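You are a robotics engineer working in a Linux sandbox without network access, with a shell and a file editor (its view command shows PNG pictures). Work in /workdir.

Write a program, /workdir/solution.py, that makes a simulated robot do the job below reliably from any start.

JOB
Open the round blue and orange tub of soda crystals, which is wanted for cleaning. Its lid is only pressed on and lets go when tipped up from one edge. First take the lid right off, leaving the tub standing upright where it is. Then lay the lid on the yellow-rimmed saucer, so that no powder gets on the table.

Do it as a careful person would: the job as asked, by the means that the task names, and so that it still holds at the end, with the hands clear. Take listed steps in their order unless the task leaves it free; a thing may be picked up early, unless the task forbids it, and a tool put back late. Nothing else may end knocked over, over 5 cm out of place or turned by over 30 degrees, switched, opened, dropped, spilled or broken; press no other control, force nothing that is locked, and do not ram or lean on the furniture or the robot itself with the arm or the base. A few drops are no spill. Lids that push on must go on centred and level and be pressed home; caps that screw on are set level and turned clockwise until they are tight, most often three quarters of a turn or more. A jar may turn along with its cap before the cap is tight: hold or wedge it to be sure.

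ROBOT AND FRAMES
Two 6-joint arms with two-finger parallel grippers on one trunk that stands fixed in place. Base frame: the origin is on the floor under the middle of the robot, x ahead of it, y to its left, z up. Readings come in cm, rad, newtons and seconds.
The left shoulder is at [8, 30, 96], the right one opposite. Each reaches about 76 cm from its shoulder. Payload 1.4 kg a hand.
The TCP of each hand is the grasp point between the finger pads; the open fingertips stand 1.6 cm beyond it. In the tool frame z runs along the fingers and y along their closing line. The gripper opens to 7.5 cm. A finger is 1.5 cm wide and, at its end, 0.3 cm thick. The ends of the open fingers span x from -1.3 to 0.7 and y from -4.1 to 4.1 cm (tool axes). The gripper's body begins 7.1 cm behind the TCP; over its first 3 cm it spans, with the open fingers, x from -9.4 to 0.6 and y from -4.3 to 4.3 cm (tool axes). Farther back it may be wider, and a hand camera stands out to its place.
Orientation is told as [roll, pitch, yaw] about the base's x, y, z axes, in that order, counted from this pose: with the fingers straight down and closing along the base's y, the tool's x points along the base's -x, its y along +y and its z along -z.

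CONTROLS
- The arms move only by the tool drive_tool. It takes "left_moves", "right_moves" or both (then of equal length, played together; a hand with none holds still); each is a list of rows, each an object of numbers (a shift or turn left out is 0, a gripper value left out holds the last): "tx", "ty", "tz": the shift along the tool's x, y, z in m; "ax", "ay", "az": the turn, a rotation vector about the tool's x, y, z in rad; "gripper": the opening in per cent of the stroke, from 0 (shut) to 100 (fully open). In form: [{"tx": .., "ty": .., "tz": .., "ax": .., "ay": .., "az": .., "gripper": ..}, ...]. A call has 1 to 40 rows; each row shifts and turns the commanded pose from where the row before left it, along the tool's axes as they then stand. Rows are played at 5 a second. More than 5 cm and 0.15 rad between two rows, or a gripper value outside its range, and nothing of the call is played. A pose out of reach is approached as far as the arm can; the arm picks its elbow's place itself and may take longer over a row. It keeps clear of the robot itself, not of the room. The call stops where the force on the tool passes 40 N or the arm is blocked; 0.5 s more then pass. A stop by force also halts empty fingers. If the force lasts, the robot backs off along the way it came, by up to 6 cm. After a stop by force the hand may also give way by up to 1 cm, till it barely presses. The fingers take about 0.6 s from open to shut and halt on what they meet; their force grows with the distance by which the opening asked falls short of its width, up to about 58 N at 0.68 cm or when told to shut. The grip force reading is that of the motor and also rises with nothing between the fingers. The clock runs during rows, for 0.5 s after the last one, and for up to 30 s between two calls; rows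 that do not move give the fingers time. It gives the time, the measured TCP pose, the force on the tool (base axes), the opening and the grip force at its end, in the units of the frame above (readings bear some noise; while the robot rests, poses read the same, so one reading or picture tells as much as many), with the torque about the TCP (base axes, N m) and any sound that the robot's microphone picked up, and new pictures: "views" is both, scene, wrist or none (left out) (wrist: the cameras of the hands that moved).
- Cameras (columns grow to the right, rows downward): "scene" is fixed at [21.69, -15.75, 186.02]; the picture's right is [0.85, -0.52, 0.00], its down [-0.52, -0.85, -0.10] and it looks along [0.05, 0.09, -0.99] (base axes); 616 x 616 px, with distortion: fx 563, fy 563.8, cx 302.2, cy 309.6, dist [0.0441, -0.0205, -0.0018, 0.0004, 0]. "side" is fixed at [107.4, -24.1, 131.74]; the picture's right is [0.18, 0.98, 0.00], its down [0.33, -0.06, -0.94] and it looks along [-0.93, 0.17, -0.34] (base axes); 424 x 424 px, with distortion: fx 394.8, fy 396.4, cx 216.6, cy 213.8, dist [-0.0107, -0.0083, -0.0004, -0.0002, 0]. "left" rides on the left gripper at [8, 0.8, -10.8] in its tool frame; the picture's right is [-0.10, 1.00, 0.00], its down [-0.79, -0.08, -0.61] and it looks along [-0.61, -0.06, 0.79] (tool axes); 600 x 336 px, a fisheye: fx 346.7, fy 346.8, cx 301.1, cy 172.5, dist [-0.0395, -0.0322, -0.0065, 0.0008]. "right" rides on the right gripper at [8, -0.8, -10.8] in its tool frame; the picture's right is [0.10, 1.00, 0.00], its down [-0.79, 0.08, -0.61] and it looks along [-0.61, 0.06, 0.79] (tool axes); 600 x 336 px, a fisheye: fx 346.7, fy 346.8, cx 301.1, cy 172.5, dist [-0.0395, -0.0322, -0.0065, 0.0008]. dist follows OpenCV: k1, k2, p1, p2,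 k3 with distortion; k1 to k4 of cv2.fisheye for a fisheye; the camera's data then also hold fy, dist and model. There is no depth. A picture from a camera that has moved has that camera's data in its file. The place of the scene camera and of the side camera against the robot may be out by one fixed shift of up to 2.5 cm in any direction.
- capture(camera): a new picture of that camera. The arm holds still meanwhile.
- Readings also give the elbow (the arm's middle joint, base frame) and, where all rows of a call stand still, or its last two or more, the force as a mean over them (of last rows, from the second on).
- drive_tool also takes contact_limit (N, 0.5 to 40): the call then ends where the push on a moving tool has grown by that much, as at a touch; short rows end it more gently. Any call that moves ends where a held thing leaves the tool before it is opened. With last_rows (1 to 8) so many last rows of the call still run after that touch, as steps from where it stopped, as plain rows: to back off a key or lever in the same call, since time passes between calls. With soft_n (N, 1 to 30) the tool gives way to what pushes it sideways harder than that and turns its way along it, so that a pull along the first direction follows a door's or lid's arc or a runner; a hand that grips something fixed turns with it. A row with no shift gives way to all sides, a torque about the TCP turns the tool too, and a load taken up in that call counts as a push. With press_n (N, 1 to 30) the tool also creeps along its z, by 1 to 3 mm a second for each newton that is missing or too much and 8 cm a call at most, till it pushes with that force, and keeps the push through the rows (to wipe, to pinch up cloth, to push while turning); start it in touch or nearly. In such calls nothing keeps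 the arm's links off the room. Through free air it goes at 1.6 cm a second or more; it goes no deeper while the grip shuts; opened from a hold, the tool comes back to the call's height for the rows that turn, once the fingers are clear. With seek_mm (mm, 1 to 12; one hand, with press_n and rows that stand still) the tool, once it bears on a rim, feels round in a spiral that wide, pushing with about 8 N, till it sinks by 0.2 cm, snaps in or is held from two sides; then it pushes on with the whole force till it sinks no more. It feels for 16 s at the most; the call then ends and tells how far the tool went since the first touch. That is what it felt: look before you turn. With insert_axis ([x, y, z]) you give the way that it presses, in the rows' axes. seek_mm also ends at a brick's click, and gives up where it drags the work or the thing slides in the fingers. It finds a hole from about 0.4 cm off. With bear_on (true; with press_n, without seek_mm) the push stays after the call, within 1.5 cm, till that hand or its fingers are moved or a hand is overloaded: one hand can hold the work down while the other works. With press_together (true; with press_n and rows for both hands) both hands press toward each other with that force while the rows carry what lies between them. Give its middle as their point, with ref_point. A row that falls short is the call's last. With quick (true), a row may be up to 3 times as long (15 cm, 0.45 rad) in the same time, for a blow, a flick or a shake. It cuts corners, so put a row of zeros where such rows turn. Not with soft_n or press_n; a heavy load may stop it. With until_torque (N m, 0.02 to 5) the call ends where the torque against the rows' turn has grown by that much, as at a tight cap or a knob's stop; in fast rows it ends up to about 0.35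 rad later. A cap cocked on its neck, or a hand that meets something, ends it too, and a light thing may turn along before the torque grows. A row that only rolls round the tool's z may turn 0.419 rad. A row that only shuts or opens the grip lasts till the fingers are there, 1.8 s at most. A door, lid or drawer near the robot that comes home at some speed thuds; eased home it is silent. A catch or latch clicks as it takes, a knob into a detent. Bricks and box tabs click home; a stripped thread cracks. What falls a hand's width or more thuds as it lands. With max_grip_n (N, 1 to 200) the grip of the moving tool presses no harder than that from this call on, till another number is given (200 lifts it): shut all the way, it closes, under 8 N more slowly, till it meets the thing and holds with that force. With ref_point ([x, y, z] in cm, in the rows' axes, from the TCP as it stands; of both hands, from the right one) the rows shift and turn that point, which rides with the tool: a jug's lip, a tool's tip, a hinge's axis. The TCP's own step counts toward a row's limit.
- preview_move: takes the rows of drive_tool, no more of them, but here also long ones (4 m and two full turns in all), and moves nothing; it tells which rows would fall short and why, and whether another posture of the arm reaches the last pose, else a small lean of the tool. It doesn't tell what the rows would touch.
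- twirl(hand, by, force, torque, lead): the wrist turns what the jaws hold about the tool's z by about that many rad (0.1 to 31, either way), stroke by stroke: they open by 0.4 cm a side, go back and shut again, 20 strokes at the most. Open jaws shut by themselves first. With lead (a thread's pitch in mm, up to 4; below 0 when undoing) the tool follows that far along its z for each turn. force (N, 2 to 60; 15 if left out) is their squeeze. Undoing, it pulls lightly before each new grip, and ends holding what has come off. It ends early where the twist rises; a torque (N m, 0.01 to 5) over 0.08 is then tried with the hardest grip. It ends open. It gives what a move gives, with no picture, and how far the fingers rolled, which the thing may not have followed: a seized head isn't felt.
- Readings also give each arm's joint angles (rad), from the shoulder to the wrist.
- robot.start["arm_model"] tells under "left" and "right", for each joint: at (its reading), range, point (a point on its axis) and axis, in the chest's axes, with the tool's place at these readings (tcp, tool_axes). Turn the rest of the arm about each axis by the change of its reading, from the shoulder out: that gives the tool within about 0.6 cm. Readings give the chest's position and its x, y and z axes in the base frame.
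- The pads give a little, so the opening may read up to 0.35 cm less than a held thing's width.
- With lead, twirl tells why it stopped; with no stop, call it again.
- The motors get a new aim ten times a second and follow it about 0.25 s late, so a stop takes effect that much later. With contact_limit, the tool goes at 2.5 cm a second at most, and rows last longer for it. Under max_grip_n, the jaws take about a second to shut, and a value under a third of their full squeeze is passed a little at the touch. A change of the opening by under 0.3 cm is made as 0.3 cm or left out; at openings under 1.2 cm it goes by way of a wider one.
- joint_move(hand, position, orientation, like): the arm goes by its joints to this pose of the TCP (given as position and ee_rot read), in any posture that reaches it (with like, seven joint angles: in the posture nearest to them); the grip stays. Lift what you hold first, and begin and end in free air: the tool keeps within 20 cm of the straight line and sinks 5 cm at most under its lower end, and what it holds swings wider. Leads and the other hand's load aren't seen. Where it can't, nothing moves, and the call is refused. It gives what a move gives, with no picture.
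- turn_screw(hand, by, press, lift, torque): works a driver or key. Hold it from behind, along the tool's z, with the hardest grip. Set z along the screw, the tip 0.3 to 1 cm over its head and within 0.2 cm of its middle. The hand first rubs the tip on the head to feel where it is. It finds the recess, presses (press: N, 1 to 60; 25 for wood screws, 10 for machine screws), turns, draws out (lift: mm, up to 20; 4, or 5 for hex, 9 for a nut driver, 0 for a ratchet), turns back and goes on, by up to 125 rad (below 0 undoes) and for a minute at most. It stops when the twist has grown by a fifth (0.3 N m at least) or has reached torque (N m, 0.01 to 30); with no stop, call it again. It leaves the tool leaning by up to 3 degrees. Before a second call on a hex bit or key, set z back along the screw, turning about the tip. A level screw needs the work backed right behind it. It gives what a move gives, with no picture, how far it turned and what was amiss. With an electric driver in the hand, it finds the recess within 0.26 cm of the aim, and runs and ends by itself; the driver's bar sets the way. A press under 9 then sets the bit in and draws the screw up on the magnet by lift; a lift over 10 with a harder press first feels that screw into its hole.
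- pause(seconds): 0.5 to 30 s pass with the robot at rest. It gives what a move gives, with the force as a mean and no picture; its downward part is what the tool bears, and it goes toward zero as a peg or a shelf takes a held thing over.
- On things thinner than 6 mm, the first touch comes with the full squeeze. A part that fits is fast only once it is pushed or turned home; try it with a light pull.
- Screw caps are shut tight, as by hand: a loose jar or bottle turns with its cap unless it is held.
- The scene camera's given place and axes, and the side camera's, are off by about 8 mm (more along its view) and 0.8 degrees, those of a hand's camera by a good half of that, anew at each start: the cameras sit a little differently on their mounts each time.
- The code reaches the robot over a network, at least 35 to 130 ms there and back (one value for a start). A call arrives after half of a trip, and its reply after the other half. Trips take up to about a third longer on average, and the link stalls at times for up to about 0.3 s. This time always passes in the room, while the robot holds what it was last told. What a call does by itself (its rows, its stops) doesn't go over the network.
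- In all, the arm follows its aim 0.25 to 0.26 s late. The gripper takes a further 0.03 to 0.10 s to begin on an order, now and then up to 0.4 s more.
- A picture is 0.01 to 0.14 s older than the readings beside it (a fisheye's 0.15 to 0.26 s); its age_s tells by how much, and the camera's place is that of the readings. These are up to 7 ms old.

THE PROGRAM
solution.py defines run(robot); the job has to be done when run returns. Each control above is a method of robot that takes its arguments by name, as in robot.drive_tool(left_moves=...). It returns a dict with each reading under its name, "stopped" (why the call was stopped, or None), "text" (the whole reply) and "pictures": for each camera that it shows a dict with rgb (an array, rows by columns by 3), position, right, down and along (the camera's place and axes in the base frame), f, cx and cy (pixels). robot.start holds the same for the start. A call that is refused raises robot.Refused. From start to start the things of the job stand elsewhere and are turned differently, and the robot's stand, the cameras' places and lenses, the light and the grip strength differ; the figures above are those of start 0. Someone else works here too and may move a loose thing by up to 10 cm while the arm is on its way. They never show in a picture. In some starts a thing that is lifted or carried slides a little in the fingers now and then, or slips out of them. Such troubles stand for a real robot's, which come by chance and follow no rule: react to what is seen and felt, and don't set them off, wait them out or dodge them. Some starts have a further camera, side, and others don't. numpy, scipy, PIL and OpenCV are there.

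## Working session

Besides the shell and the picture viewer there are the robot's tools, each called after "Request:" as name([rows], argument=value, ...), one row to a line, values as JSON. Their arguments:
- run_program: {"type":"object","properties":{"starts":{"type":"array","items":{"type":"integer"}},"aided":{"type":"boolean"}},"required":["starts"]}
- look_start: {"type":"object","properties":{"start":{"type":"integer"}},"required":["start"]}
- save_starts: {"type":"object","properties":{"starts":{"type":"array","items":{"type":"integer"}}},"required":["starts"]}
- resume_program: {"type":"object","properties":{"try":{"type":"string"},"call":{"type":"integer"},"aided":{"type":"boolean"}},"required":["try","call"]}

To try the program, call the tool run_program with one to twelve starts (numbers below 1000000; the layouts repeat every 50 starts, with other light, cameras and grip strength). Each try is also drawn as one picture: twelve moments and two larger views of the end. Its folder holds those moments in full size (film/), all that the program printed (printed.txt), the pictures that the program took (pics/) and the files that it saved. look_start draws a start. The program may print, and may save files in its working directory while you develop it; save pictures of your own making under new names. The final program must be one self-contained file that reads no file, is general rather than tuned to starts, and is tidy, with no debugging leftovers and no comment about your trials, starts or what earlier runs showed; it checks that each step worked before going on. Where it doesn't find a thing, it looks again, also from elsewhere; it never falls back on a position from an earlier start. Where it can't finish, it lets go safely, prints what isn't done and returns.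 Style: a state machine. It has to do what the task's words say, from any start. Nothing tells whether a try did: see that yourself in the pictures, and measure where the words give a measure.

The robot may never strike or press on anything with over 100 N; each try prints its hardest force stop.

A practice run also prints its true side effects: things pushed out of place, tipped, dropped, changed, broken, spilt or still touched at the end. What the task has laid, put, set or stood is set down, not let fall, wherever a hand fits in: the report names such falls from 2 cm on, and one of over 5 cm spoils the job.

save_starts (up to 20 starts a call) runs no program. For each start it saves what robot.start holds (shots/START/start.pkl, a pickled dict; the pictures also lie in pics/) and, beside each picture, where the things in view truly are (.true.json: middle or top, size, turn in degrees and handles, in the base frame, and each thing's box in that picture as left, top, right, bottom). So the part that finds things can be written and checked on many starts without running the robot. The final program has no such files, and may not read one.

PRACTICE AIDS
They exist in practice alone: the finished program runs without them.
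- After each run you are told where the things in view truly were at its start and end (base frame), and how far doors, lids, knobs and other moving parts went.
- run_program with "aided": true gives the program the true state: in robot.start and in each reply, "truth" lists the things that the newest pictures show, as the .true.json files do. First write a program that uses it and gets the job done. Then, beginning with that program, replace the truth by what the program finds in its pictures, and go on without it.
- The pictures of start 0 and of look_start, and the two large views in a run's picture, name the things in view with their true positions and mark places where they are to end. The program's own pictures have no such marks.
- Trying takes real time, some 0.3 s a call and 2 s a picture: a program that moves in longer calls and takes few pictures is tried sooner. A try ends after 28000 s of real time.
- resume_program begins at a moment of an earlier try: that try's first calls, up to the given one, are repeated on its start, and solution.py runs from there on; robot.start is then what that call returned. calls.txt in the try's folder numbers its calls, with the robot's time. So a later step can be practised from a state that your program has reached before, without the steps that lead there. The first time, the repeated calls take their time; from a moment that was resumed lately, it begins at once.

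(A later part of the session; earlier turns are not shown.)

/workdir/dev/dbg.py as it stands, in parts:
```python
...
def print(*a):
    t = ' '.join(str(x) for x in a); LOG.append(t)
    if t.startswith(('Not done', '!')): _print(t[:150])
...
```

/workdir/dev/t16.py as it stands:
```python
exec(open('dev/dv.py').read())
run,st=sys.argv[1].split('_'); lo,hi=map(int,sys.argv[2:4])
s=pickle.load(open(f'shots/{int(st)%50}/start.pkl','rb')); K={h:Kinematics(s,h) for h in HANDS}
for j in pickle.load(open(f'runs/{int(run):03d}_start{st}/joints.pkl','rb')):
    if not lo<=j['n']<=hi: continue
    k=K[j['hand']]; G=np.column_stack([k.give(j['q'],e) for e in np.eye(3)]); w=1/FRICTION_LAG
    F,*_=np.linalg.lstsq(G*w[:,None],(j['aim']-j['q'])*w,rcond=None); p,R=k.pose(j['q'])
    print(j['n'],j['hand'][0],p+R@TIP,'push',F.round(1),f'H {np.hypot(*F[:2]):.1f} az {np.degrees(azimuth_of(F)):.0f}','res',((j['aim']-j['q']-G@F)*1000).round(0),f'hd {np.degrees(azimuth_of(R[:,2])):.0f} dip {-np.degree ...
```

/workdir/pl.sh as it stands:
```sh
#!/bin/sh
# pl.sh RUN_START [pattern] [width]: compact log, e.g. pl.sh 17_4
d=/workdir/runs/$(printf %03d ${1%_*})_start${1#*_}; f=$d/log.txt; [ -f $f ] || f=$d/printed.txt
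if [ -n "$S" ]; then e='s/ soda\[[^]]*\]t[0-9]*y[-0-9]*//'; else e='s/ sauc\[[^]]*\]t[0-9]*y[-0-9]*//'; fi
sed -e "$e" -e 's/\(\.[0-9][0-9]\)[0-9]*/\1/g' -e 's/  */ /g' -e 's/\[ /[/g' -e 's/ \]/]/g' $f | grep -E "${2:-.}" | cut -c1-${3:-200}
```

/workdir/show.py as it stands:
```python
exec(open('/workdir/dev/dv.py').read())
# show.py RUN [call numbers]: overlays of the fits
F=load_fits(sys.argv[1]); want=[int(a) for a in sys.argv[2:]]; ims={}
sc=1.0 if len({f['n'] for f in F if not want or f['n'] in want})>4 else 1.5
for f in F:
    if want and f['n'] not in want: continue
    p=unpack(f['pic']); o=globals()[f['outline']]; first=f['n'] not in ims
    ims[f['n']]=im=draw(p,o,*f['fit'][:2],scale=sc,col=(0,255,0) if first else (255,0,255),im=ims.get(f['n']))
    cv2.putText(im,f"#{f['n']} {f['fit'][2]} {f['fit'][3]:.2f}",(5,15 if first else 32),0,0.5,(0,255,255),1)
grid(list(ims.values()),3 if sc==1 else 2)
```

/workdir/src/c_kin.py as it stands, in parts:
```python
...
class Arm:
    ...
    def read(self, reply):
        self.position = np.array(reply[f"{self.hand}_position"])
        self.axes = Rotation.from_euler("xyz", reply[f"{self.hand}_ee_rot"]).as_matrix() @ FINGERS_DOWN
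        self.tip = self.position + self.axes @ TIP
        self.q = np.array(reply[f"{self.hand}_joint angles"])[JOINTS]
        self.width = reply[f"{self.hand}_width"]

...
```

```bash
cd /workdir; python3 - <<'E'
exec(open('dev/dv.py').read())
for j in pickle.load(open('runs/025_start29/joints.pkl','rb')):
    if j['hand']=='left' and 5<j['n']<12: print(j['n'],j['aim'],j['q'])
E
./pl.sh 25_6 '#[0-9]+ t' 300 | grep '| l .*w7' | sed -E 's/.*(#[0-9]+).*\| l/\1/; s/ lid\[.*//' | sed -n '3,12p;25,34p'; python3 dev/t16.py 25_6 14 19 | grep ' l '; python3 show.py 25_29 7 10
```

```text
6 [ 0.44  0.79  1.31 -0.6   0.61  1.84] [ 0.43  0.79  1.31 -0.6   0.61  1.83]
9 [ 0.41  1.5   0.44 -0.45  0.59  1.85] [ 0.41  1.48  0.43 -0.46  0.59  1.85]
11 [ 0.37  1.3   0.79 -0.65  0.55  1.86] [ 0.37  1.32  0.77 -0.65  0.55  1.86]
#6 [59.59 22.32 103.7] e[0.05 0.07 -0.86] w7.50 F[7 0 3] m0.58 | r [68.22 2.34 109.65] e[-0.13 -0.26 1.15] w1.27 F[1 0 1] m0.23 soda[67.5,12.7,94.0]t0y80
#9 [63.5 17.31 95.91] e[-0.01 0.07 0.78] w7.50 F[-2 1 2] m0.61 soda[67.5,12.7,94.0]t0y80
#13 [63.77 16.63 95.69] e[-0.1 0.03 0.22] w7.50 F[-7 1 -2] m0.62 soda[67.5,12.7,94.0]t0y80
#14 [64.34 16.14 95.85] e[-0.17 0.14 0.31] w7.50 F[-7 0 -2] m0.62 soda[67.5,12.7,94.0]t0y80
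#16 [64.9 15.59 95.91] e[-0.25 0.49 0.41] w7.50 F[-9 2 -2] m0.55 soda[67.5,12.7,94.0]t0y80
#17 [64.98 15.41 95.61] e[1.06 3.39 1.3] w7.50 F[-3 6 3] m0.53 soda[67.7,12.9,94.0]t0y81
#18 [64.97 15.15 95.28] e[2.46 6.1 2.08] w7.50 F[-1 11 5] m0.54 soda[67.8,12.9,94.0]t0y81
#19 [64.96 14.91 95.15] e[4.03 8.74 2.95] w7.50 F[-1 15 8] m0.54 soda[67.8,12.9,94.0]t0y81
#20 [65.15 15.85 94.86] e[-0.01 -0. 0.01] w7.50 F[-2 1 0] m0.55 soda[68.0,13.1,94.0]t0y80
#21 [63.04 17.16 94.66] e[-0.05 -0.95 -0.63] w7.50 F[8 0 1] m0.63 soda[68.0,13.1,94.0]t0y80
#43 [65.38 15.9 96.12] e[-0.18 0.6 0.51] w7.50 F[-9 2 -2] m0.49 soda[68.2,13.1,94.0]t0y80
#44 [65.45 15.62 95.91] e[1.12 3.41 1.53] w7.50 F[-7 7 0] m0.49 soda[68.3,13.2,94.0]t0y80
#45 [65.58 15.39 95.66] e[2.66 6.18 2.44] w7.50 F[-9 13 3] m0.49 soda[68.4,13.2,94.0]t0y80
#46 [65.96 16.12 95.58] e[-0.01 -0.02 0.01] w7.50 F[1 2 1] m0.50 soda[68.6,13.3,94.0]t0y78
#47 [63.63 17.56 95.16] e[-0.26 -0.85 -0.84] w7.50 F[5 -1 1] m0.62 soda[68.6,13.3,94.0]t0y78
#48 [34.38 30.02 106.92] e[0.58 0.24 -0.07] w7.50 F[3 0 3] m0.18 | r [34.87 -30.65 107.2] e[1.06 -0.54 0.2] w1.31 F[2 1 1] m0.18 soda[68.6,13.3,94.0]t0y78
#50 [60.98 22.47 104.98] e[-0.25 -0.48 0.02] w7.50 F[-8 -1 -4] m0.34 | r [67.46 2.82 108.97] e[-0.41 0.31 0.2] w7.50 F[-13 -4 -1] m0.39 soda[68.6,13.3,94.0]t0y78
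#53 [60.7 22.31 103.67] e[0.03 -0.42 -0.97] w7.50 F[6 1 2] m0.45 | r [67.08 3.74 109.5] e[-0.54 0.36 1.12] w1.33 F[0 -1 1] m0.40 soda[68.6,13.3,94.0]t0y78
#56 [64.23 17.33 95.59] e[-0.36 -0.67 0.64] w7.50 F[-2 0 0] m0.58 soda[68.6,13.3,94.0]t0y78
#63 [64.71 16.51 96.02] e[-0.38 -0.69 0.38] w7.50 F[-12 0 -3] m0.55 soda[68.6,13.3,94.0]t0y78
14 l [64.33 16.09 95.85] push [ 0.4 -0.2 -1. ] H 0.4 az -22 res [  3.   7. -21.   4.   5.   5.] hd -50 dip 36
16 l [64.88 15.6  95.85] push [ 1.2 -1.2 -0.8] H 1.7 az -45 res [  1.  10. -13.   0.   4.   7.] hd -50 dip 37
17 l [64.98 15.46 95.55] push [ 2.4 -7.1 -3. ] H 7.5 az -71 res [-1. -0.  7. -1. -3. -2.] hd -50 dip 37
18 l [65.   15.22 95.22] push [  1.4 -11.9  -3.3] H 12.0 az -83 res [ -4.  14.   6.   2. -10. -14.] hd -49 dip 38
19 l [65.01 14.92 95.1 ] push [  1.1 -17.   -4.4] H 17.0 az -86 res [ -7.  23.   9.   1. -13. -16.] hd -50 dip 38
```

View /workdir/v/a.png

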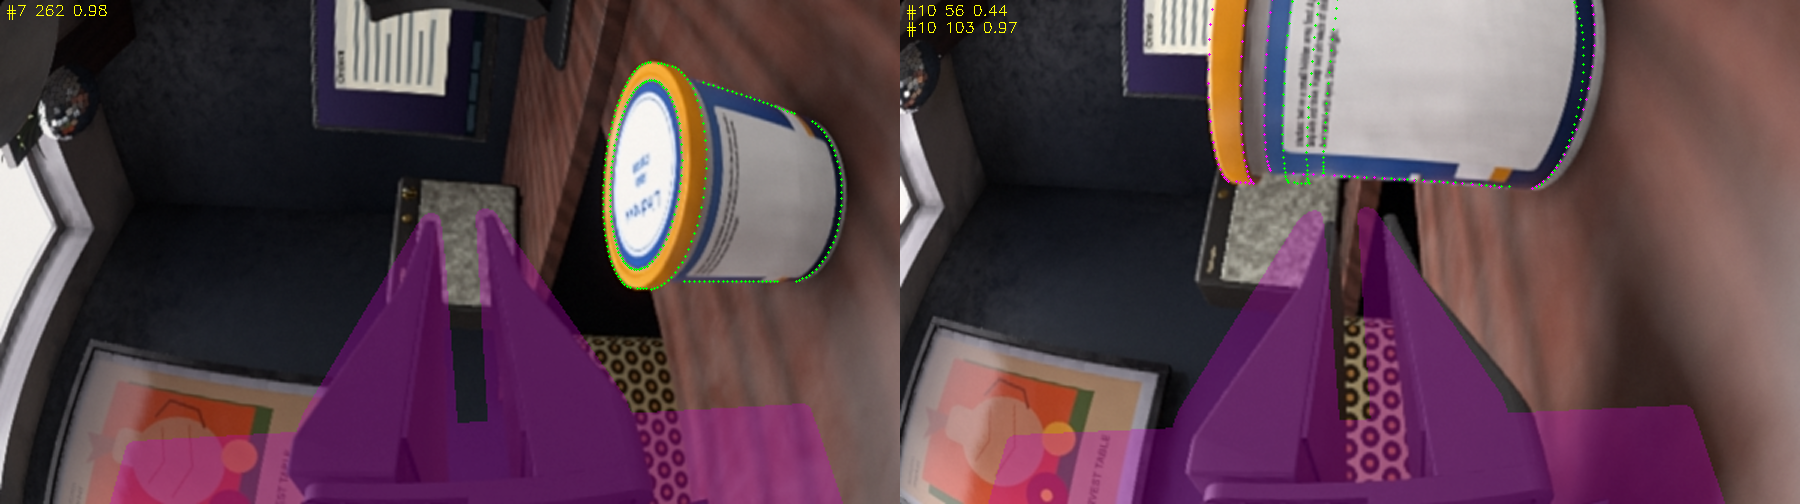

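```bash
cd /workdir && ls && cat mk.sh && wc -l src/* && cat src/a_head.py && cat src/c_kin.py
```

```text
__pycache__
dev
mk.sh
mont.py
pics
pl.sh
runs
sheet.py
shots
show.py
solution.py
src
src_old1
start0
tab.py
v
#!/bin/sh
# mk.sh [extra files]: build solution.py; no extras = the final form
cd /workdir && cat src/a_head.py src/b_vis.py src/c_kin.py src/d_plan.py src/e_job.py "$@" > solution.py && python3 -m py_compile solution.py && wc -l solution.py
  101 src/a_head.py
  289 src/b_vis.py
  226 src/c_kin.py
  189 src/d_plan.py
  233 src/e_job.py
 1038 total
"""Open the tub of soda crystals and lay its lid on the saucer.

The tub is wider than a gripper opens, and a hand on the lid only holds the lid shut. So
both hands clamp the tub's wall between their fingertips, and one of them opens its jaws
under the lid's skirt: the lower finger stays on the wall while the upper one tips the lid
up. One hand then pinches the rim of the loose lid, carries it over and lays it down.

Lengths are in cm, angles in rad, forces in N.
"""
from dataclasses import dataclass

import cv2
import numpy as np
from scipy.ndimage import map_coordinates
from scipy.optimize import least_squares
from scipy.spatial.transform import Rotation

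# The things. Heights on the tub count from the top of its lid.
LID_RADIUS, LID_HEIGHT, PRINT_RADIUS, PRINT_DEPTH = 5.9, 0.88, 4.95, 0.14
TUB_HEIGHT, TUB_TOP_RADIUS, TUB_FOOT_RADIUS = 11.1, 5.53, 4.99
LABEL_TOP, LABEL_BOTTOM = 1.47, 10.77
SAUCER_RADIUS, SAUCER_HEIGHT = 7.0, 1.9

# The robot.
HANDS = ("left", "right")
JOINTS = [0, 1, 3, 4, 5, 6]
STIFFNESS = np.array([80.0, 80.0, 80.0, 15.0, 15.0, 15.0])  # N m / rad
FRICTION_LAG = np.array([3, 10, 6, 6, 4, 3]) / 1000  # how far a moving joint trails its aim
STROKE = 7.5
TIP = np.array([-0.15, 0.0, 1.55])  # middle of the fingers' ends, tool axes
TIP_HALF_WIDTH = 0.6
# A finger's outline in the hand camera's view, tool axes, y counted from its pad.
FINGER = np.array([[0.6, 2.24, -5.0], [0.6, 1.55, -3.3], [0.6, 0.76, -1.5], [0.6, 0.26, 1.1],
                   [0.47, 0.15, 1.53], [0.47, 0.0, 1.53], [-0.79, 0.0, 1.3], [-2.55, 0.0, -1.0],
                   [-3.78, 0.0, -3.0]])
# Balls (tool axes, radius) that stand for the fingertips, the camera, the motor and the body.
HULL = np.array([[*TIP, 1], [8, 0, -10.8, 2.4], [-4.4, 0, -13, 3], [-4.4, 0, -18, 3]]
                + [[x, y, z, 0.3] for x in (0.4, -9.2) for y in (-4, 4) for z in (-7.3, -10)])
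# The outline of a lid that is pinched by its rim, tool axes.
HELD_LID = np.array([[6.3 * np.sin(t), y, 7 + 6.3 * np.cos(t)]
                     for t in np.linspace(0, 2 * np.pi, 24) for y in (-0.9, 0.9)])
FINGERS_DOWN = np.diag([-1.0, 1.0, -1.0])
UP = np.array([0.0, 0.0, 1.0])


# ---------------------------------------------------------------- geometry

def unit(v):
    v = np.asarray(v, float)
    return v / np.linalg.norm(v, axis=-1, keepdims=True)


def turn(vector):
    return cv2.Rodrigues(np.asarray(vector, float))[0]


def turn_vector(matrix):
    return Rotation.from_matrix(matrix).as_rotvec()


def heading(azimuth):
    return np.array([np.cos(azimuth), np.sin(azimuth), 0.0])


def azimuth_of(v):
    return np.arctan2(v[1], v[0])


def level(v):
    return v * [1, 1, 0]


def flat_distance(a, b):
    return float(np.hypot(a[0] - b[0], a[1] - b[1]))


def spokes(normal, count):
    """Unit vectors all round the given normal."""
    a = unit(np.cross([0.0, 1.0, 0.0], normal))
    t = np.linspace(0, 2 * np.pi, count, endpoint=False)
    return np.outer(np.cos(t), a) + np.outer(np.sin(t), np.cross(normal, a))


def side_grip(azimuth, dip, side):
    """Tool axes with the fingers one above the other, dipping below the horizontal."""
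    z = heading(azimuth) * np.cos(dip) - UP * np.sin(dip)
    y = side * unit(UP - z * z[2])
    return np.column_stack([np.cross(y, z), y, z])


def level_grip(azimuth, dip):
    """Tool axes with the fingers side by side, dipping below the horizontal."""
    z, y = heading(azimuth) * np.cos(dip) - UP * np.sin(dip), heading(azimuth + np.pi / 2)
    return np.column_stack([np.cross(y, z), y, z])


def wall_radius(depth):
    """The tub's radius this far under the top of its lid."""
    return np.interp(depth, [0.4, TUB_HEIGHT], [TUB_TOP_RADIUS, TUB_FOOT_RADIUS])




# ---------------------------------------------------------------- the arms

class Kinematics:
    """A swivel, three parallel pitch joints, and a wrist whose yaw and roll axes meet."""

    STRAIGHT = np.array([0, 0, np.pi / 2, 0, np.pi / 2, 0])

    def __init__(self, start, hand):
        model, chest = start["arm_model"][hand], np.array(start["chest axes"])
        self.at = np.array(model["at"])[JOINTS]
        self.low, self.high = np.array(model["range"])[JOINTS].T
        self.axis = unit(np.array(model["axis"])[JOINTS] @ chest)
        self.point = start["chest position"] + np.array(model["point"])[JOINTS] @ chest
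        self.tcp = start["chest position"] + np.array(model["tcp"]) @ chest
        self.tool = Rotation.from_matrix((np.array(model["tool_axes"]) @ chest).T).as_matrix()

        position, self.straight, points, axes = self.chain(self.STRAIGHT)
        wrist = points[4] + axes[4] * (axes[4] @ (points[5] - points[4]))
        self.wrist = self.straight.T @ (wrist - position)
        self.signs = np.sign([axes[0, 2], axes[1, 1], axes[2, 1], axes[3, 1], axes[4, 2], axes[5, 0]])
        self.links = np.diff(np.vstack([points[:4], wrist]), axis=0) @ [1j, 0, 1]

    def chain(self, q):
        """The tool's position and axes, and a point and the axis of each joint."""
        rotation, shift, points, axes = np.eye(3), np.zeros(3), [], []
        for point, axis, angle in zip(self.point, self.axis, q - self.at):
            points.append(rotation @ point + shift)
            axes.append(rotation @ axis)
            rotation = rotation @ turn(axis * angle)
            shift = points[-1] - rotation @ point
        return rotation @ self.tcp + shift, rotation @ self.tool, np.array(points), np.array(axes)

    def pose(self, q):
        return self.chain(q)[:2]

    def solve(self, position, axes):
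        """The joint angles for a pose, elbow up and whatever their limits; None if too far."""
        reach = position + axes @ self.wrist - self.point[0]
        swivel = azimuth_of(reach)
        pitch, yaw, roll = Rotation.from_matrix(
            turn(-swivel * UP) @ axes @ self.straight.T).as_euler("YZX")
        foot, upper, fore, hand = self.links
        goal = reach[2] + 1j * np.hypot(*reach[:2]) - foot - hand * np.exp(1j * pitch)
        cosine = (abs(goal) ** 2 - abs(upper) ** 2 - abs(fore) ** 2) / (2 * abs(upper * fore))
        if abs(cosine) > 1:
            return None
        elbow = np.arccos(cosine) - np.angle(fore / upper)
        shoulder = np.angle(goal / (upper + fore * np.exp(1j * elbow)))
        angles = [swivel, shoulder, elbow, pitch - shoulder - elbow, yaw, roll]
        return self.STRAIGHT + self.signs * angles

    def margin(self, q):
        """How far the joints are from their limits, a stretched elbow and a locked wrist."""
        if q is None:
            return -1.0
        return min(*(q - self.low), *(self.high - q), q[2] - 0.4, np.sin(q[4]) - 0.2)

    def give(self, q, force, point=TIP):
        """By how much the soft joints must be aimed beyond q to push so at a point of the tool."""
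        position, tool, points, axes = self.chain(q)
        return np.cross(axes, position + tool @ point - points) @ force / 100 / STIFFNESS

    def balls(self, q):
        """Centres and radii of balls that stand for the hand and the forearm."""
        position, tool, points, _ = self.chain(q)
        forearm = np.linspace(points[3], points[2], 4)
        return np.vstack([position + HULL[:, :3] @ tool.T, forearm]), np.r_[HULL[:, 3], [3.3] * 4]

    def lowest(self, q):
        centres, radii = self.balls(q)
        return (centres[:, 2] - radii).min()


class Setback(Exception):
    """A step did not work out."""


class Arm:
    """One arm: its readings, its aim, and what its camera has told about its errors."""

    def __init__(self, robot, hand):
        self.robot, self.hand = robot, hand
        self.kin = Kinematics(robot.start, hand)
        self.read(robot.start)
        self.aim = self.q
        self.home = np.array([self.q[0], -0.12, 1.52, 1.35, np.pi / 2, 0.0])  # raised and drawn back
        self.holds_lid = False
        self.offset = np.zeros(3)  # a thing's place in the readings, against that in the layout
        self.lean = np.eye(3)  # turns true directions into those of the readings
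        self.mount = np.zeros(3)  # the camera's true place against its given one, tool axes
        self.finger_views = []
        self.calibrate(Picture(robot.start["pictures"][hand]))

    def read(self, reply):
        self.position = np.array(reply[f"{self.hand}_position"])
        self.axes = Rotation.from_euler("xyz", reply[f"{self.hand}_ee_rot"]).as_matrix() @ FINGERS_DOWN
        self.tip = self.position + self.axes @ TIP
        self.q = np.array(reply[f"{self.hand}_joint angles"])[JOINTS]
        self.width = reply[f"{self.hand}_width"]

    def calibrate(self, picture):
        """Place the camera on its mount by where it sees the open fingers."""
        self.finger_views.append((picture, self.position, self.axes, self.width))
        self.mount = np.zeros(3)
        for step, count in ((0.08, 19), (0.025, 4)):
            line = np.arange(-count, count + 1) * step
            grid = np.stack(np.meshgrid(line, line, line[1::2]), -1).reshape(-1, 3)
            shifts = self.mount + grid @ picture.axes @ self.axes
            self.mount = shifts[sum(finger_match(*v, shifts) for v in self.finger_views).argmax()]

    def picture(self):
        data = self.robot.capture(camera=self.hand)["pictures"][self.hand]
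        if self.width > STROKE - 0.5 and len(self.finger_views) < 2:
            self.calibrate(Picture(data))
        picture = Picture(data)
        picture.position += self.axes @ self.mount
        finger = np.vstack([FINGER, [[0.8, 2.4, -7], [-9, 0, -7]]]) + [0, self.width / 2, 0]
        body = np.array([[x, y, z] for x in (1.5, -9) for y in (-6, 6) for z in (-6.6, -9)])
        parts = [finger, finger * [1, -1, 1], body] + [HELD_LID] * self.holds_lid
        for part in parts:
            picture.hide(self.position + part @ self.axes.T)
        return picture

    def apparent(self, point):
        return self.tip + self.lean @ (point - self.tip)

    def actual(self, point):
        return self.tip + self.lean.T @ (point - self.tip)

    def angles(self, tip, axes):
        """The joint readings at which the fingertips are at `tip` and the tool truly has `axes`."""
        axes = self.lean @ axes
        q = self.kin.solve(tip - axes @ TIP, axes)
        if q is None or np.any(q < self.kin.low - 0.05) or np.any(q > self.kin.high + 0.05):
            raise Setback(f"the {self.hand} arm does not reach")
        return q

    def straight(self, tip, axes):
        """Aims that take the fingertips along a line, leading each joint by its friction."""
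        here = self.lean.T @ self.axes
        swing = turn_vector(axes @ here.T)
        parts = np.linspace(0, 1, int(np.linalg.norm(tip - self.tip) / 2) + 2)
        line = np.array([self.angles(self.tip + f * (tip - self.tip), turn(f * swing) @ here)
                         for f in parts])
        steps, lead = np.diff(line, axis=0), self.aim - self.q
        ways = np.clip(steps / 0.002, -1, 1)
        leads = ways * np.clip(np.sign(steps) * lead, FRICTION_LAG, 2 * FRICTION_LAG)
        return list(line[1:] + self.q - line[0] + leads)

    def shifted(self, shift):
        """The aim for moving the hand a little while it keeps pushing as it does."""
        axes = self.lean.T @ self.axes
        return self.aim + self.angles(self.tip + shift, axes) - self.angles(self.tip, axes)

    def overhead(self, goal, floor):
        """Aims that lead to `goal` with the whole hand above `floor` on the way."""
        path, start = [self.aim], self.kin.pose(self.aim)
        for rise in np.arange(1.5, floor - self.kin.lowest(self.aim) + 1.5, 1.5):
            q = self.kin.solve(start[0] + rise * UP, start[1])
            if q is None or np.any(q < self.kin.low + 0.03) or np.any(q > self.kin.high - 0.03):
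                break
            path.append(q)
        for q in np.linspace(path[-1], goal, 14)[:-1]:
            while self.kin.lowest(q) < floor and q[1] > self.kin.low[1] + 0.1:
                q[1] -= 0.01
            path.append(q)
        return path + [goal]

    def course(self, path, pace):
        """A path cut fine, and how many rows it takes to get to each of its points."""
        path = np.clip([self.aim, *path], self.kin.low + 0.01, self.kin.high - 0.01)
        fine = np.vstack([self.aim, *(np.linspace(a, b, 4)[1:] for a, b in zip(path, path[1:]))])
        poses = [self.kin.pose(q) for q in fine]
        steps = [max(np.linalg.norm(b[0] - a[0]) / pace,
                     np.linalg.norm(turn_vector(b[1] @ a[1].T)) / 0.11, 1e-6)
                 for a, b in zip(poses, poses[1:])]
        return fine, np.r_[0, np.cumsum(steps)]

    def rows(self, aims, width):
        poses, rows = [self.kin.pose(q) for q in (self.aim, *aims)], []
        for (a, axes), (b, then) in zip(poses, poses[1:]):
            step = np.r_[axes.T @ (b - a) / 100, turn_vector(axes.T @ then)]
            rows.append(dict(zip(("tx", "ty", "tz", "ax", "ay", "az"), step.tolist())))
            if width is not None:
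                rows[-1]["gripper"] = float(np.clip(100 * width / STROKE, 0, 100))
        return rows


class Arms:
    """Both arms, driven alone or together along paths of joint angles."""

    def __init__(self, robot):
        self.robot = robot
        self.both = [Arm(robot, hand) for hand in HANDS]

    def drive(self, paths, widths=None, pace=3.5, rest=1, **options):
        courses = {arm: arm.course(path, pace) for arm, path in paths.items()}
        count = max(int(np.ceil(rows[-1])) for _, rows in courses.values())
        parts = np.r_[np.linspace(0, 1, max(count, 1) + 1)[1:], [1] * rest]
        for chunk in np.array_split(parts, (len(parts) + 39) // 40):
            moves = {}
            for arm, (fine, rows) in courses.items():
                aims = np.column_stack([np.interp(chunk * rows[-1], rows, joint) for joint in fine.T])
                moves[f"{arm.hand}_moves"] = arm.rows(aims, (widths or {}).get(arm))
                arm.aim = aims[-1]
            reply = self.robot.drive_tool(**moves, **options)
            for arm in self.both:
                arm.read(reply)
                if reply["stopped"]:
                    arm.aim = arm.q
            if reply["stopped"]:
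                raise Setback(reply["stopped"])

    def settle(self, poses, tolerance=0.2, **options):
        """Bring the fingertips to their poses, making up for sag and friction."""
        for _ in range(4):
            self.drive({arm: arm.straight(*pose) for arm, pose in poses.items()}, **options)
            poses = {arm: pose for arm, pose in poses.items()
                     if np.linalg.norm((arm.tip - pose[0]) * [0.6, 0.6, 1]) > tolerance}
            if not poses:
                return

    def grip(self, arm, width, **options):
        self.drive({arm: []}, {arm: width}, **options)
```

```bash
cd /workdir && cat src/d_plan.py
```

```text
# ---------------------------------------------------------------- planning

SQUEEZES = (18.0, 24.0, 29.0)
WRIST_GIVE = 0.27  # how far the wrist's joints may be from their aims
PRY_DEPTH, PRY_WIDTH, PRY_LEAN = 2.7, 1.3, np.radians(6.5)
BRACE_DEPTH, BRACE_DOWNWARD = 3.4, 0.45
PINCH_DEPTH, PINCH_WIDTH = 0.4, 2.8
LAY_DIP, LEAVE_DIP = np.radians([14, 32])
STANDOFF = 2.6
CLUTTER_HEIGHT = 5.0  # small things may stand about unseen


@dataclass
class Layout:
    """The top of the tub's lid and the middle of the saucer's rim."""
    tub: np.ndarray
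    saucer: np.ndarray

    def crowding(self, centres, radii):
        """How near these balls come to the table, the things and the trunk; inf if they touch."""
        heights = centres[:, 2] - (self.tub[2] - TUB_HEIGHT)
        rooms = [heights, np.maximum(centres[:, 0] - 15, centres[:, 2] - 103)]
        for middle, radius, height in ((self.tub, LID_RADIUS, TUB_HEIGHT),
                                       (self.saucer, SAUCER_RADIUS + 2, SAUCER_HEIGHT)):
            outside = np.linalg.norm(level(centres - middle), axis=1) - radius
            rooms.append(np.maximum(outside, heights - height))
        room = (np.array(rooms) - radii).min()
        beyond = level(centres - self.tub) @ (self.saucer - self.tub) < 0
        stoop = (CLUTTER_HEIGHT - heights + radii)[beyond].max(initial=0)
        return np.inf if room < 0.5 else 0.5 * max(2.5 - room, 0) + stoop


@dataclass
class Approach:
    """How a hand meets the tub's wall."""
    arm: Arm
    ahead: np.ndarray  # the way it comes
    push: np.ndarray  # its force for each newton of squeeze
    axes: np.ndarray
    depth: float  # under the top of the lid
    width: float

    @property
    def distance(self):
        """How far before the tub's axis the fingertips touch."""
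        aside = self.width / 2 * np.cross(UP, self.ahead) @ self.axes[:, 1]
        return np.sqrt(wall_radius(self.depth) ** 2 - aside ** 2)

    def pose(self, top, gap=0.0):
        corner = self.axes[:, 0] * TIP_HALF_WIDTH * np.clip(8 * self.ahead @ self.axes[:, 0], -1, 1)
        return top - (self.distance + gap) * self.ahead - self.depth * UP - corner, self.axes

    def lookout(self, top):
        """A pose above the things from which the hand's camera has the tub in view."""
        x, y, z = self.axes.T
        if abs(y[2]) < 0.5:
            return top - 13 * self.ahead + 5 * UP, self.axes
        return top - 10.5 * unit(level(z)) + 2 * unit(level(x)) + 9.5 * UP, self.axes

    def give(self, q):
        """The joints' give for each newton of squeeze, whose level part aims at the tub's axis."""
        kin, axis = self.arm.kin, TIP + self.distance * self.ahead @ self.axes
        return kin.give(q, level(self.push), axis) + kin.give(q, self.push[2] * UP)

    def hardship(self, layout):
        top = layout.tub
        poses = self.pose(top), self.pose(top, STANDOFF + 0.5), self.lookout(top)
        return hardship(self.arm, layout, poses, self.give)


def hardship(arm, layout, poses, give=None):
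    """How badly the poses suit an arm, the first being that of its work; inf if they can't be had."""
    kin, cost = arm.kin, 0.0
    for index, (tip, axes) in enumerate(poses):
        q = kin.solve(tip + arm.offset - arm.lean @ axes @ TIP, arm.lean @ axes)
        margin = kin.margin(q)
        if margin < 0:
            return np.inf
        if index == 0:
            centres, radii = kin.balls(q)
            centres = tip + (centres[1:] - centres[0]) @ arm.lean
            cost += layout.crowding(centres, radii[1:])
        if index == 0 and give:
            loaded = SQUEEZES[1] * give(q)
            margin = min(margin, kin.margin(q + loaded) + 0.1)
            cost += 15 * max(np.linalg.norm(loaded[3:]) - WRIST_GIVE / 2, 0)
        cost += 20 * max(0.3 - margin, 0) ** 2
    return cost


def pry_ways(arm, azimuth):
    """Approaches, with their drawbacks, in which only the pad of the lower finger meets the wall."""
    inward = heading(azimuth)
    for slant in np.radians([0, 10, -10, 20, -20, 30, -30]):
        for sway in np.radians([0, 8, 16] if slant else [0]):
            y = unit(UP - inward * np.tan(PRY_LEAN) + np.cross(UP, inward) * np.tan(sway) * np.sign(slant))
            z = heading(azimuth + slant)
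            z = unit(z - UP * (z @ y) / y[2])
            for side in (1, -1):
                axes = np.column_stack([np.cross(side * y, z), side * y, z])
                yield slant ** 2 + 2 * sway, Approach(arm, inward, inward, axes, PRY_DEPTH, PRY_WIDTH)


def brace_ways(arm, azimuth):
    """Approaches, with their drawbacks, in which the wall lies between the wide open fingertips."""
    push = heading(azimuth) - BRACE_DOWNWARD * UP
    for slant in np.radians([0, 10, -10, 20, -20, 30, -30]):
        for dip in np.radians([36, 28]):
            axes = level_grip(azimuth + slant, dip)
            yield slant ** 2, Approach(arm, heading(azimuth + slant), push, axes, BRACE_DEPTH, STROKE)


def pinch_ways(arm, side):
    for azimuth in np.radians(np.arange(-120, 121, 7.5)):
        axes = side_grip(azimuth, 0.04, side)
        yield 0.0, Approach(arm, heading(azimuth), np.zeros(3), axes, PINCH_DEPTH, PINCH_WIDTH)


def dislike(way, failed):
    """The drawback of an approach for being like those that have failed."""
    return sum(1.5 for f in failed if (f.arm, f.depth) == (way.arm, way.depth) and f.ahead @ way.ahead > 0.97)


def best_way(ways, layout, failed, bound=np.inf):
    best = np.inf, None
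    for cost, way in ways:
        cost += dislike(way, failed)
        if cost < min(best[0], bound):
            cost += way.hardship(layout)
            if cost < best[0]:
                best = cost, way
    return best


def plan_clamp(arms, layout, failed):
    """The prying and the bracing hand's approaches, from opposite sides of the tub."""
    best = np.inf, None
    for azimuth in np.radians(np.arange(-155, -24, 7.5)):
        sides = list(zip(arms, (azimuth, azimuth + np.pi)))
        for prying, bracing in (sides, sides[::-1]):
            cost, brace = best_way(brace_ways(*bracing), layout, failed, best[0])
            if cost < best[0]:
                extra, pry = best_way(pry_ways(*prying), layout, failed, best[0] - cost)
                if cost + extra < best[0]:
                    best = cost + extra, (pry, brace)
    if best[1] is None:
        raise Setback("the hands cannot get at the tub from two sides")
    return best[1]


@dataclass
class Laying:
    """How a hand that holds the lid by its rim comes at the saucer."""
    azimuth: float
    side: float

    def pose(self, saucer, rise, dip=LAY_DIP, back=0.0):
        """The pose with the lid over the saucer's middle and the fingertips `rise` over its rim."""
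        tip = saucer - (TUB_TOP_RADIUS - 0.4 + back) * heading(self.azimuth) + rise * UP
        return tip, side_grip(self.azimuth, dip, self.side)


def plan_lay(arm, layout, side):
    best, saucer = (np.inf, None), layout.saucer
    for azimuth in np.radians(np.arange(-120, 121, 10)):
        lay = Laying(azimuth, side)
        cost = (hardship(arm, layout, [lay.pose(saucer, 3.0), lay.pose(saucer, 14.0, 0.0)])
                + hardship(arm, layout, [lay.pose(saucer, 1.5, LEAVE_DIP, 3.0), lay.pose(saucer, 1.0, LEAVE_DIP)]))
        facing = heading(azimuth) @ unit(saucer - layout.tub)
        cost += max(facing, 0) * max(34 - flat_distance(saucer, layout.tub), 0) / 8
        if cost < best[0]:
            best = cost, lay
    return best


def plan_pinch(arms, layout, failed):
    """The approach of the hand that is to take the lid by its rim and carry it."""
    best = np.inf, None
    for arm in arms:
        for side in (1, -1):
            laying, _ = plan_lay(arm, layout, side)
            cost, pinch = best_way(pinch_ways(arm, side), layout, failed, best[0] - laying if laying < np.inf else 0)
            if laying + cost < best[0]:
                best = laying + cost, (pinch,)
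    if best[1] is None:
        raise Setback("no hand can take the lid to the saucer")
    return best[1]
```

```bash
cd /workdir && cat src/e_job.py
```

```text
# ---------------------------------------------------------------- the job

class Job:
    """The state machine: each state is a method that returns the next one, or None at the end."""

    def __init__(self, robot):
        self.robot = robot
        self.arms = Arms(robot)
        self.layout = None
        self.ways = ()  # the approaches in use
        self.failed = []  # approaches that came to nothing
        self.squeezes = []  # those still to be tried in the present approach
        self.laying = None
        self.lid_loose = False
        self.setbacks = 0

    # ------------------------------------------------------------ helpers

    def top(self, arm):
        return self.layout.tub + arm.offset

    def travel(self, goals, widths=None, pace=3.5):
        """Move over the things to these joint angles; an arm without a goal goes home."""
        paths = {}
        for arm in self.arms.both:
            floor = self.top(arm)[2] + 3.5 if self.layout else arm.kin.lowest(arm.home)
            if arm in goals or np.abs(arm.aim - arm.home).max() > 0.05:
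                paths[arm] = arm.overhead(goals.get(arm, arm.home), floor)
        if paths:
            self.arms.drive(paths, widths, pace=pace)

    def views(self):
        """Pictures of the table: from the fixed cameras, again with the arms aside, then from the hands."""
        fixed = [camera for camera in ("scene", "side") if camera in self.robot.start["pictures"]]
        for swing in (0.0, 0.3):
            self.travel({arm: arm.home + [swing * np.sign(arm.kin.point[0, 1]), 0, 0, 0, 0, 0]
                         for arm in self.arms.both})
            for camera in fixed:
                yield Picture(self.robot.capture(camera=camera)["pictures"][camera])

    def locate(self, arm, outline, guess, span):
        """Where a level thing is in the arm's readings, or None; also learns how these lean."""
        fit = search(arm.picture(), outline, arm.apparent(guess), arm.lean @ UP, span)
        if fit is None:
            return None
        arm.lean = turn(np.cross(UP, fit.normal))
        return arm.actual(fit.top)

    def find_tub(self, arm, span):
        """Correct the tub's place by the hand's camera; gives the size of the correction."""
        before, top = self.top(arm), self.locate(arm, tub_outline, self.top(arm), span)
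        if top is None:
            raise Setback("the tub is not where it was")
        arm.offset = top - self.layout.tub
        return np.linalg.norm(top - before)

    def sight(self, plan):
        """Plan the approaches, look at the tub from their lookouts, and plan anew from what is seen."""
        for look in range(3):
            self.ways = plan(self.arms.both, self.layout, self.failed)
            self.travel({way.arm: way.arm.angles(*way.lookout(self.top(way.arm))) for way in self.ways},
                        {way.arm: way.width if look else STROKE for way in self.ways})
            if max([self.find_tub(way.arm, 8.0) for way in self.ways]) < 2.0 and look:
                return

    def move_to(self, gap, **options):
        """Take the fingertips straight to this distance from the tub's wall."""
        self.arms.drive({way.arm: way.arm.straight(*way.pose(self.top(way.arm), gap))
                         for way in self.ways}, **options)

    def touch(self, gap):
        """Line the fingertips up by sight, then bring them slowly to the wall."""
        for way in self.ways:
            for _ in range(3):
                change = self.find_tub(way.arm, 2.5)
                self.arms.settle({way.arm: way.pose(self.top(way.arm), 1.8)}, 0.4)
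                if change < 0.5:
                    break
        self.arms.settle({way.arm: way.pose(self.top(way.arm), 0.9) for way in self.ways}, pace=1.0)
        self.move_to(gap, pace=0.4)

    def lid_gap(self, arm, seated):
        """How far the lid's near edge stands above its seat on the upright tub; nan if unclear."""
        picture, top, normal = arm.picture(), arm.apparent(self.top(arm)), arm.lean @ UP
        tub = fit_outline(picture, tub_outline if seated else body_outline, top, normal,
                          (14, 8, 4, 3) if seated else (9, 5))
        body = fit_outline(picture, body_outline, tub.top, tub.normal, (6, 3), 0.3, 0.02)
        return lid_rise(picture, body) if body.share > 0.6 else np.nan

    # ------------------------------------------------------------ states

    def survey(self):
        """Find the tub and the saucer."""
        for picture in self.views():
            discs = find_discs(picture, 95.0)[:2]
            if len(discs) < 2:
                continue
            lid, saucer = sorted(discs, key=lambda disc: -disc.band)
            tub = lid.at_height(self.layout.tub[2]) if self.layout else lid.placed(LID_RADIUS)
            self.layout = Layout(tub, saucer.at_height(tub[2] - TUB_HEIGHT + SAUCER_HEIGHT))
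            for arm in self.arms.both:
                arm.offset[:2] = 0
            return self.sight_lid if self.lid_loose else self.sight_tub
        raise Setback("the tub and the saucer are not both in view")

    def sight_tub(self):
        self.sight(plan_clamp)
        self.move_to(STANDOFF, widths={way.arm: way.width for way in self.ways}, pace=1.5)
        most = min(WRIST_GIVE / np.linalg.norm(way.give(way.arm.q)[3:]) for way in self.ways)
        self.squeezes = sorted({min(squeeze, most) for squeeze in SQUEEZES})
        return self.clamp

    def clamp(self):
        """Squeeze the tub's wall between the two hands."""
        self.touch(-0.1)
        self.unloaded = {way.arm: way.arm.aim for way in self.ways}
        touches, squeeze = [way.arm.tip for way in self.ways], self.squeezes.pop(0)
        for force in np.linspace(0, squeeze, int(squeeze / 6) + 2)[1:]:
            self.arms.drive({way.arm: [self.unloaded[way.arm] + force * way.give(way.arm.q)]
                             for way in self.ways}, pace=1.0, rest=0)
            if any(np.linalg.norm(way.arm.tip - tip) > 2.2 for way, tip in zip(self.ways, touches)):
                self.arms.drive({arm: [aim] for arm, aim in self.unloaded.items()}, rest=0)
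                raise Setback("the tub slides between the hands")
        return self.pry

    def pry(self):
        """Open the jaws under the lid's skirt until its edge comes up, and ease it down again."""
        arm, width = self.ways[0].arm, PRY_WIDTH
        for step in (0.8, 0.6, 0.6, 0.6, 0.6):
            width += step
            self.arms.drive({arm: [arm.shifted(UP * step / 2)]}, {arm: width})
            self.lid_loose = self.lid_gap(arm, True) > 0.3
            if self.lid_loose:
                break
        self.arms.drive({arm: [arm.shifted(UP * (PRY_WIDTH - width) / 2)]}, {arm: PRY_WIDTH})
        return self.unclamp

    def unclamp(self):
        self.arms.drive({arm: [aim] for arm, aim in self.unloaded.items()}, pace=1.0, rest=0)
        self.move_to(STANDOFF + 0.5, pace=1.0)
        if self.lid_loose:
            return self.survey
        if self.squeezes:
            return self.clamp
        raise Setback("the lid does not let go")

    def sight_lid(self):
        self.sight(plan_pinch)
        self.move_to(STANDOFF, widths={way.arm: way.width for way in self.ways}, pace=1.5)
        return self.pinch

    def pinch(self):
        """Take the loose lid by its rim."""
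        arm = self.ways[0].arm
        self.touch(-0.4)
        self.arms.grip(arm, 0.0, max_grip_n=30, rest=3)
        if not 0.5 < arm.width < 1.3:
            self.arms.grip(arm, PINCH_WIDTH)
            raise Setback("the fingers missed the lid's rim")
        return self.lift

    def lift(self):
        """Lift the lid, seeing to it that the tub stays behind."""
        way = self.ways[0]
        arm, seat = way.arm, way.arm.tip
        for rise in (1.3, 2.0):
            self.arms.drive({arm: arm.straight(seat + rise * UP, way.axes)}, pace=0.5)
            if self.lid_gap(arm, False) > 0.5:
                arm.holds_lid = True
                self.arms.drive({arm: arm.straight(seat + 5 * UP, way.axes)}, pace=0.8)
                return self.carry
        self.arms.drive({arm: arm.straight(seat, way.axes)}, pace=0.5)
        self.arms.grip(arm, PINCH_WIDTH)
        self.lid_loose = False
        raise Setback("the lid does not come off")

    def carry(self):
        """Bring the lid over the saucer and line it up by sight."""
        arm = self.ways[0].arm
        _, self.laying = plan_lay(arm, self.layout, np.sign(arm.axes[2, 1]))
        saucer = self.layout.saucer + arm.offset
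        goal = arm.angles(*self.laying.pose(saucer, 14.0, 0.0))
        self.arms.drive({arm: arm.overhead(goal, self.top(arm)[2] - 1)}, pace=2.0)
        self.arms.drive({arm: arm.straight(*self.laying.pose(saucer, 13.0))}, pace=2.0)
        for rise, span in ((7.0, 8.0), (4.5, 2.5), (4.0, 2.5)):
            saucer = self.locate(arm, saucer_outline, saucer, span)
            if saucer is None:
                raise Setback("the saucer is not where it was")
            self.arms.settle({arm: self.laying.pose(saucer, rise)}, 0.4, pace=1.5)
        self.saucer = saucer
        return self.lay

    def lay(self):
        """Set the lid's far edge down, open, and let its near edge slide off the lower finger."""
        arm, pose = self.ways[0].arm, self.laying.pose
        self.arms.drive({arm: arm.straight(*pose(self.saucer, 2.3))}, pace=0.5)
        self.arms.grip(arm, 1.7)
        arm.holds_lid = False
        self.arms.drive({arm: arm.straight(*pose(self.saucer, 1.0, LEAVE_DIP))}, pace=0.5)
        self.arms.drive({arm: arm.straight(*pose(self.saucer, 1.5, LEAVE_DIP, 3.0))}, pace=0.5)
        return self.check

    def check(self):
        arm = self.ways[0].arm
        self.arms.drive({arm: arm.straight(*self.laying.pose(self.saucer, 11.0, LEAVE_DIP, 5.0))},
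                        {arm: STROKE})
        self.locate(arm, lid_outline, self.saucer + 0.6 * UP, 4.0)
        self.locate(arm, saucer_outline, self.saucer, 2.5)
        self.travel({})
        return None

    def recover(self):
        """Get the hands clear of the things and begin again with a fresh look."""
        self.setbacks += 1
        self.failed += self.ways
        self.arms.drive({arm: arm.straight(arm.tip - 3 * unit(level(arm.axes[:, 2])), arm.lean.T @ arm.axes)
                         for arm in (way.arm for way in self.ways)}, pace=1.0)
        self.ways = ()
        return self.survey if self.setbacks < 4 else None


def run(robot):
    job = Job(robot)
    state = job.survey
    while state is not None:
        print(state.__name__)
        try:
            state = state()
        except Setback as setback:
            print("Not done:", setback)
            state = job.recover if state != job.recover and job.ways else None
```

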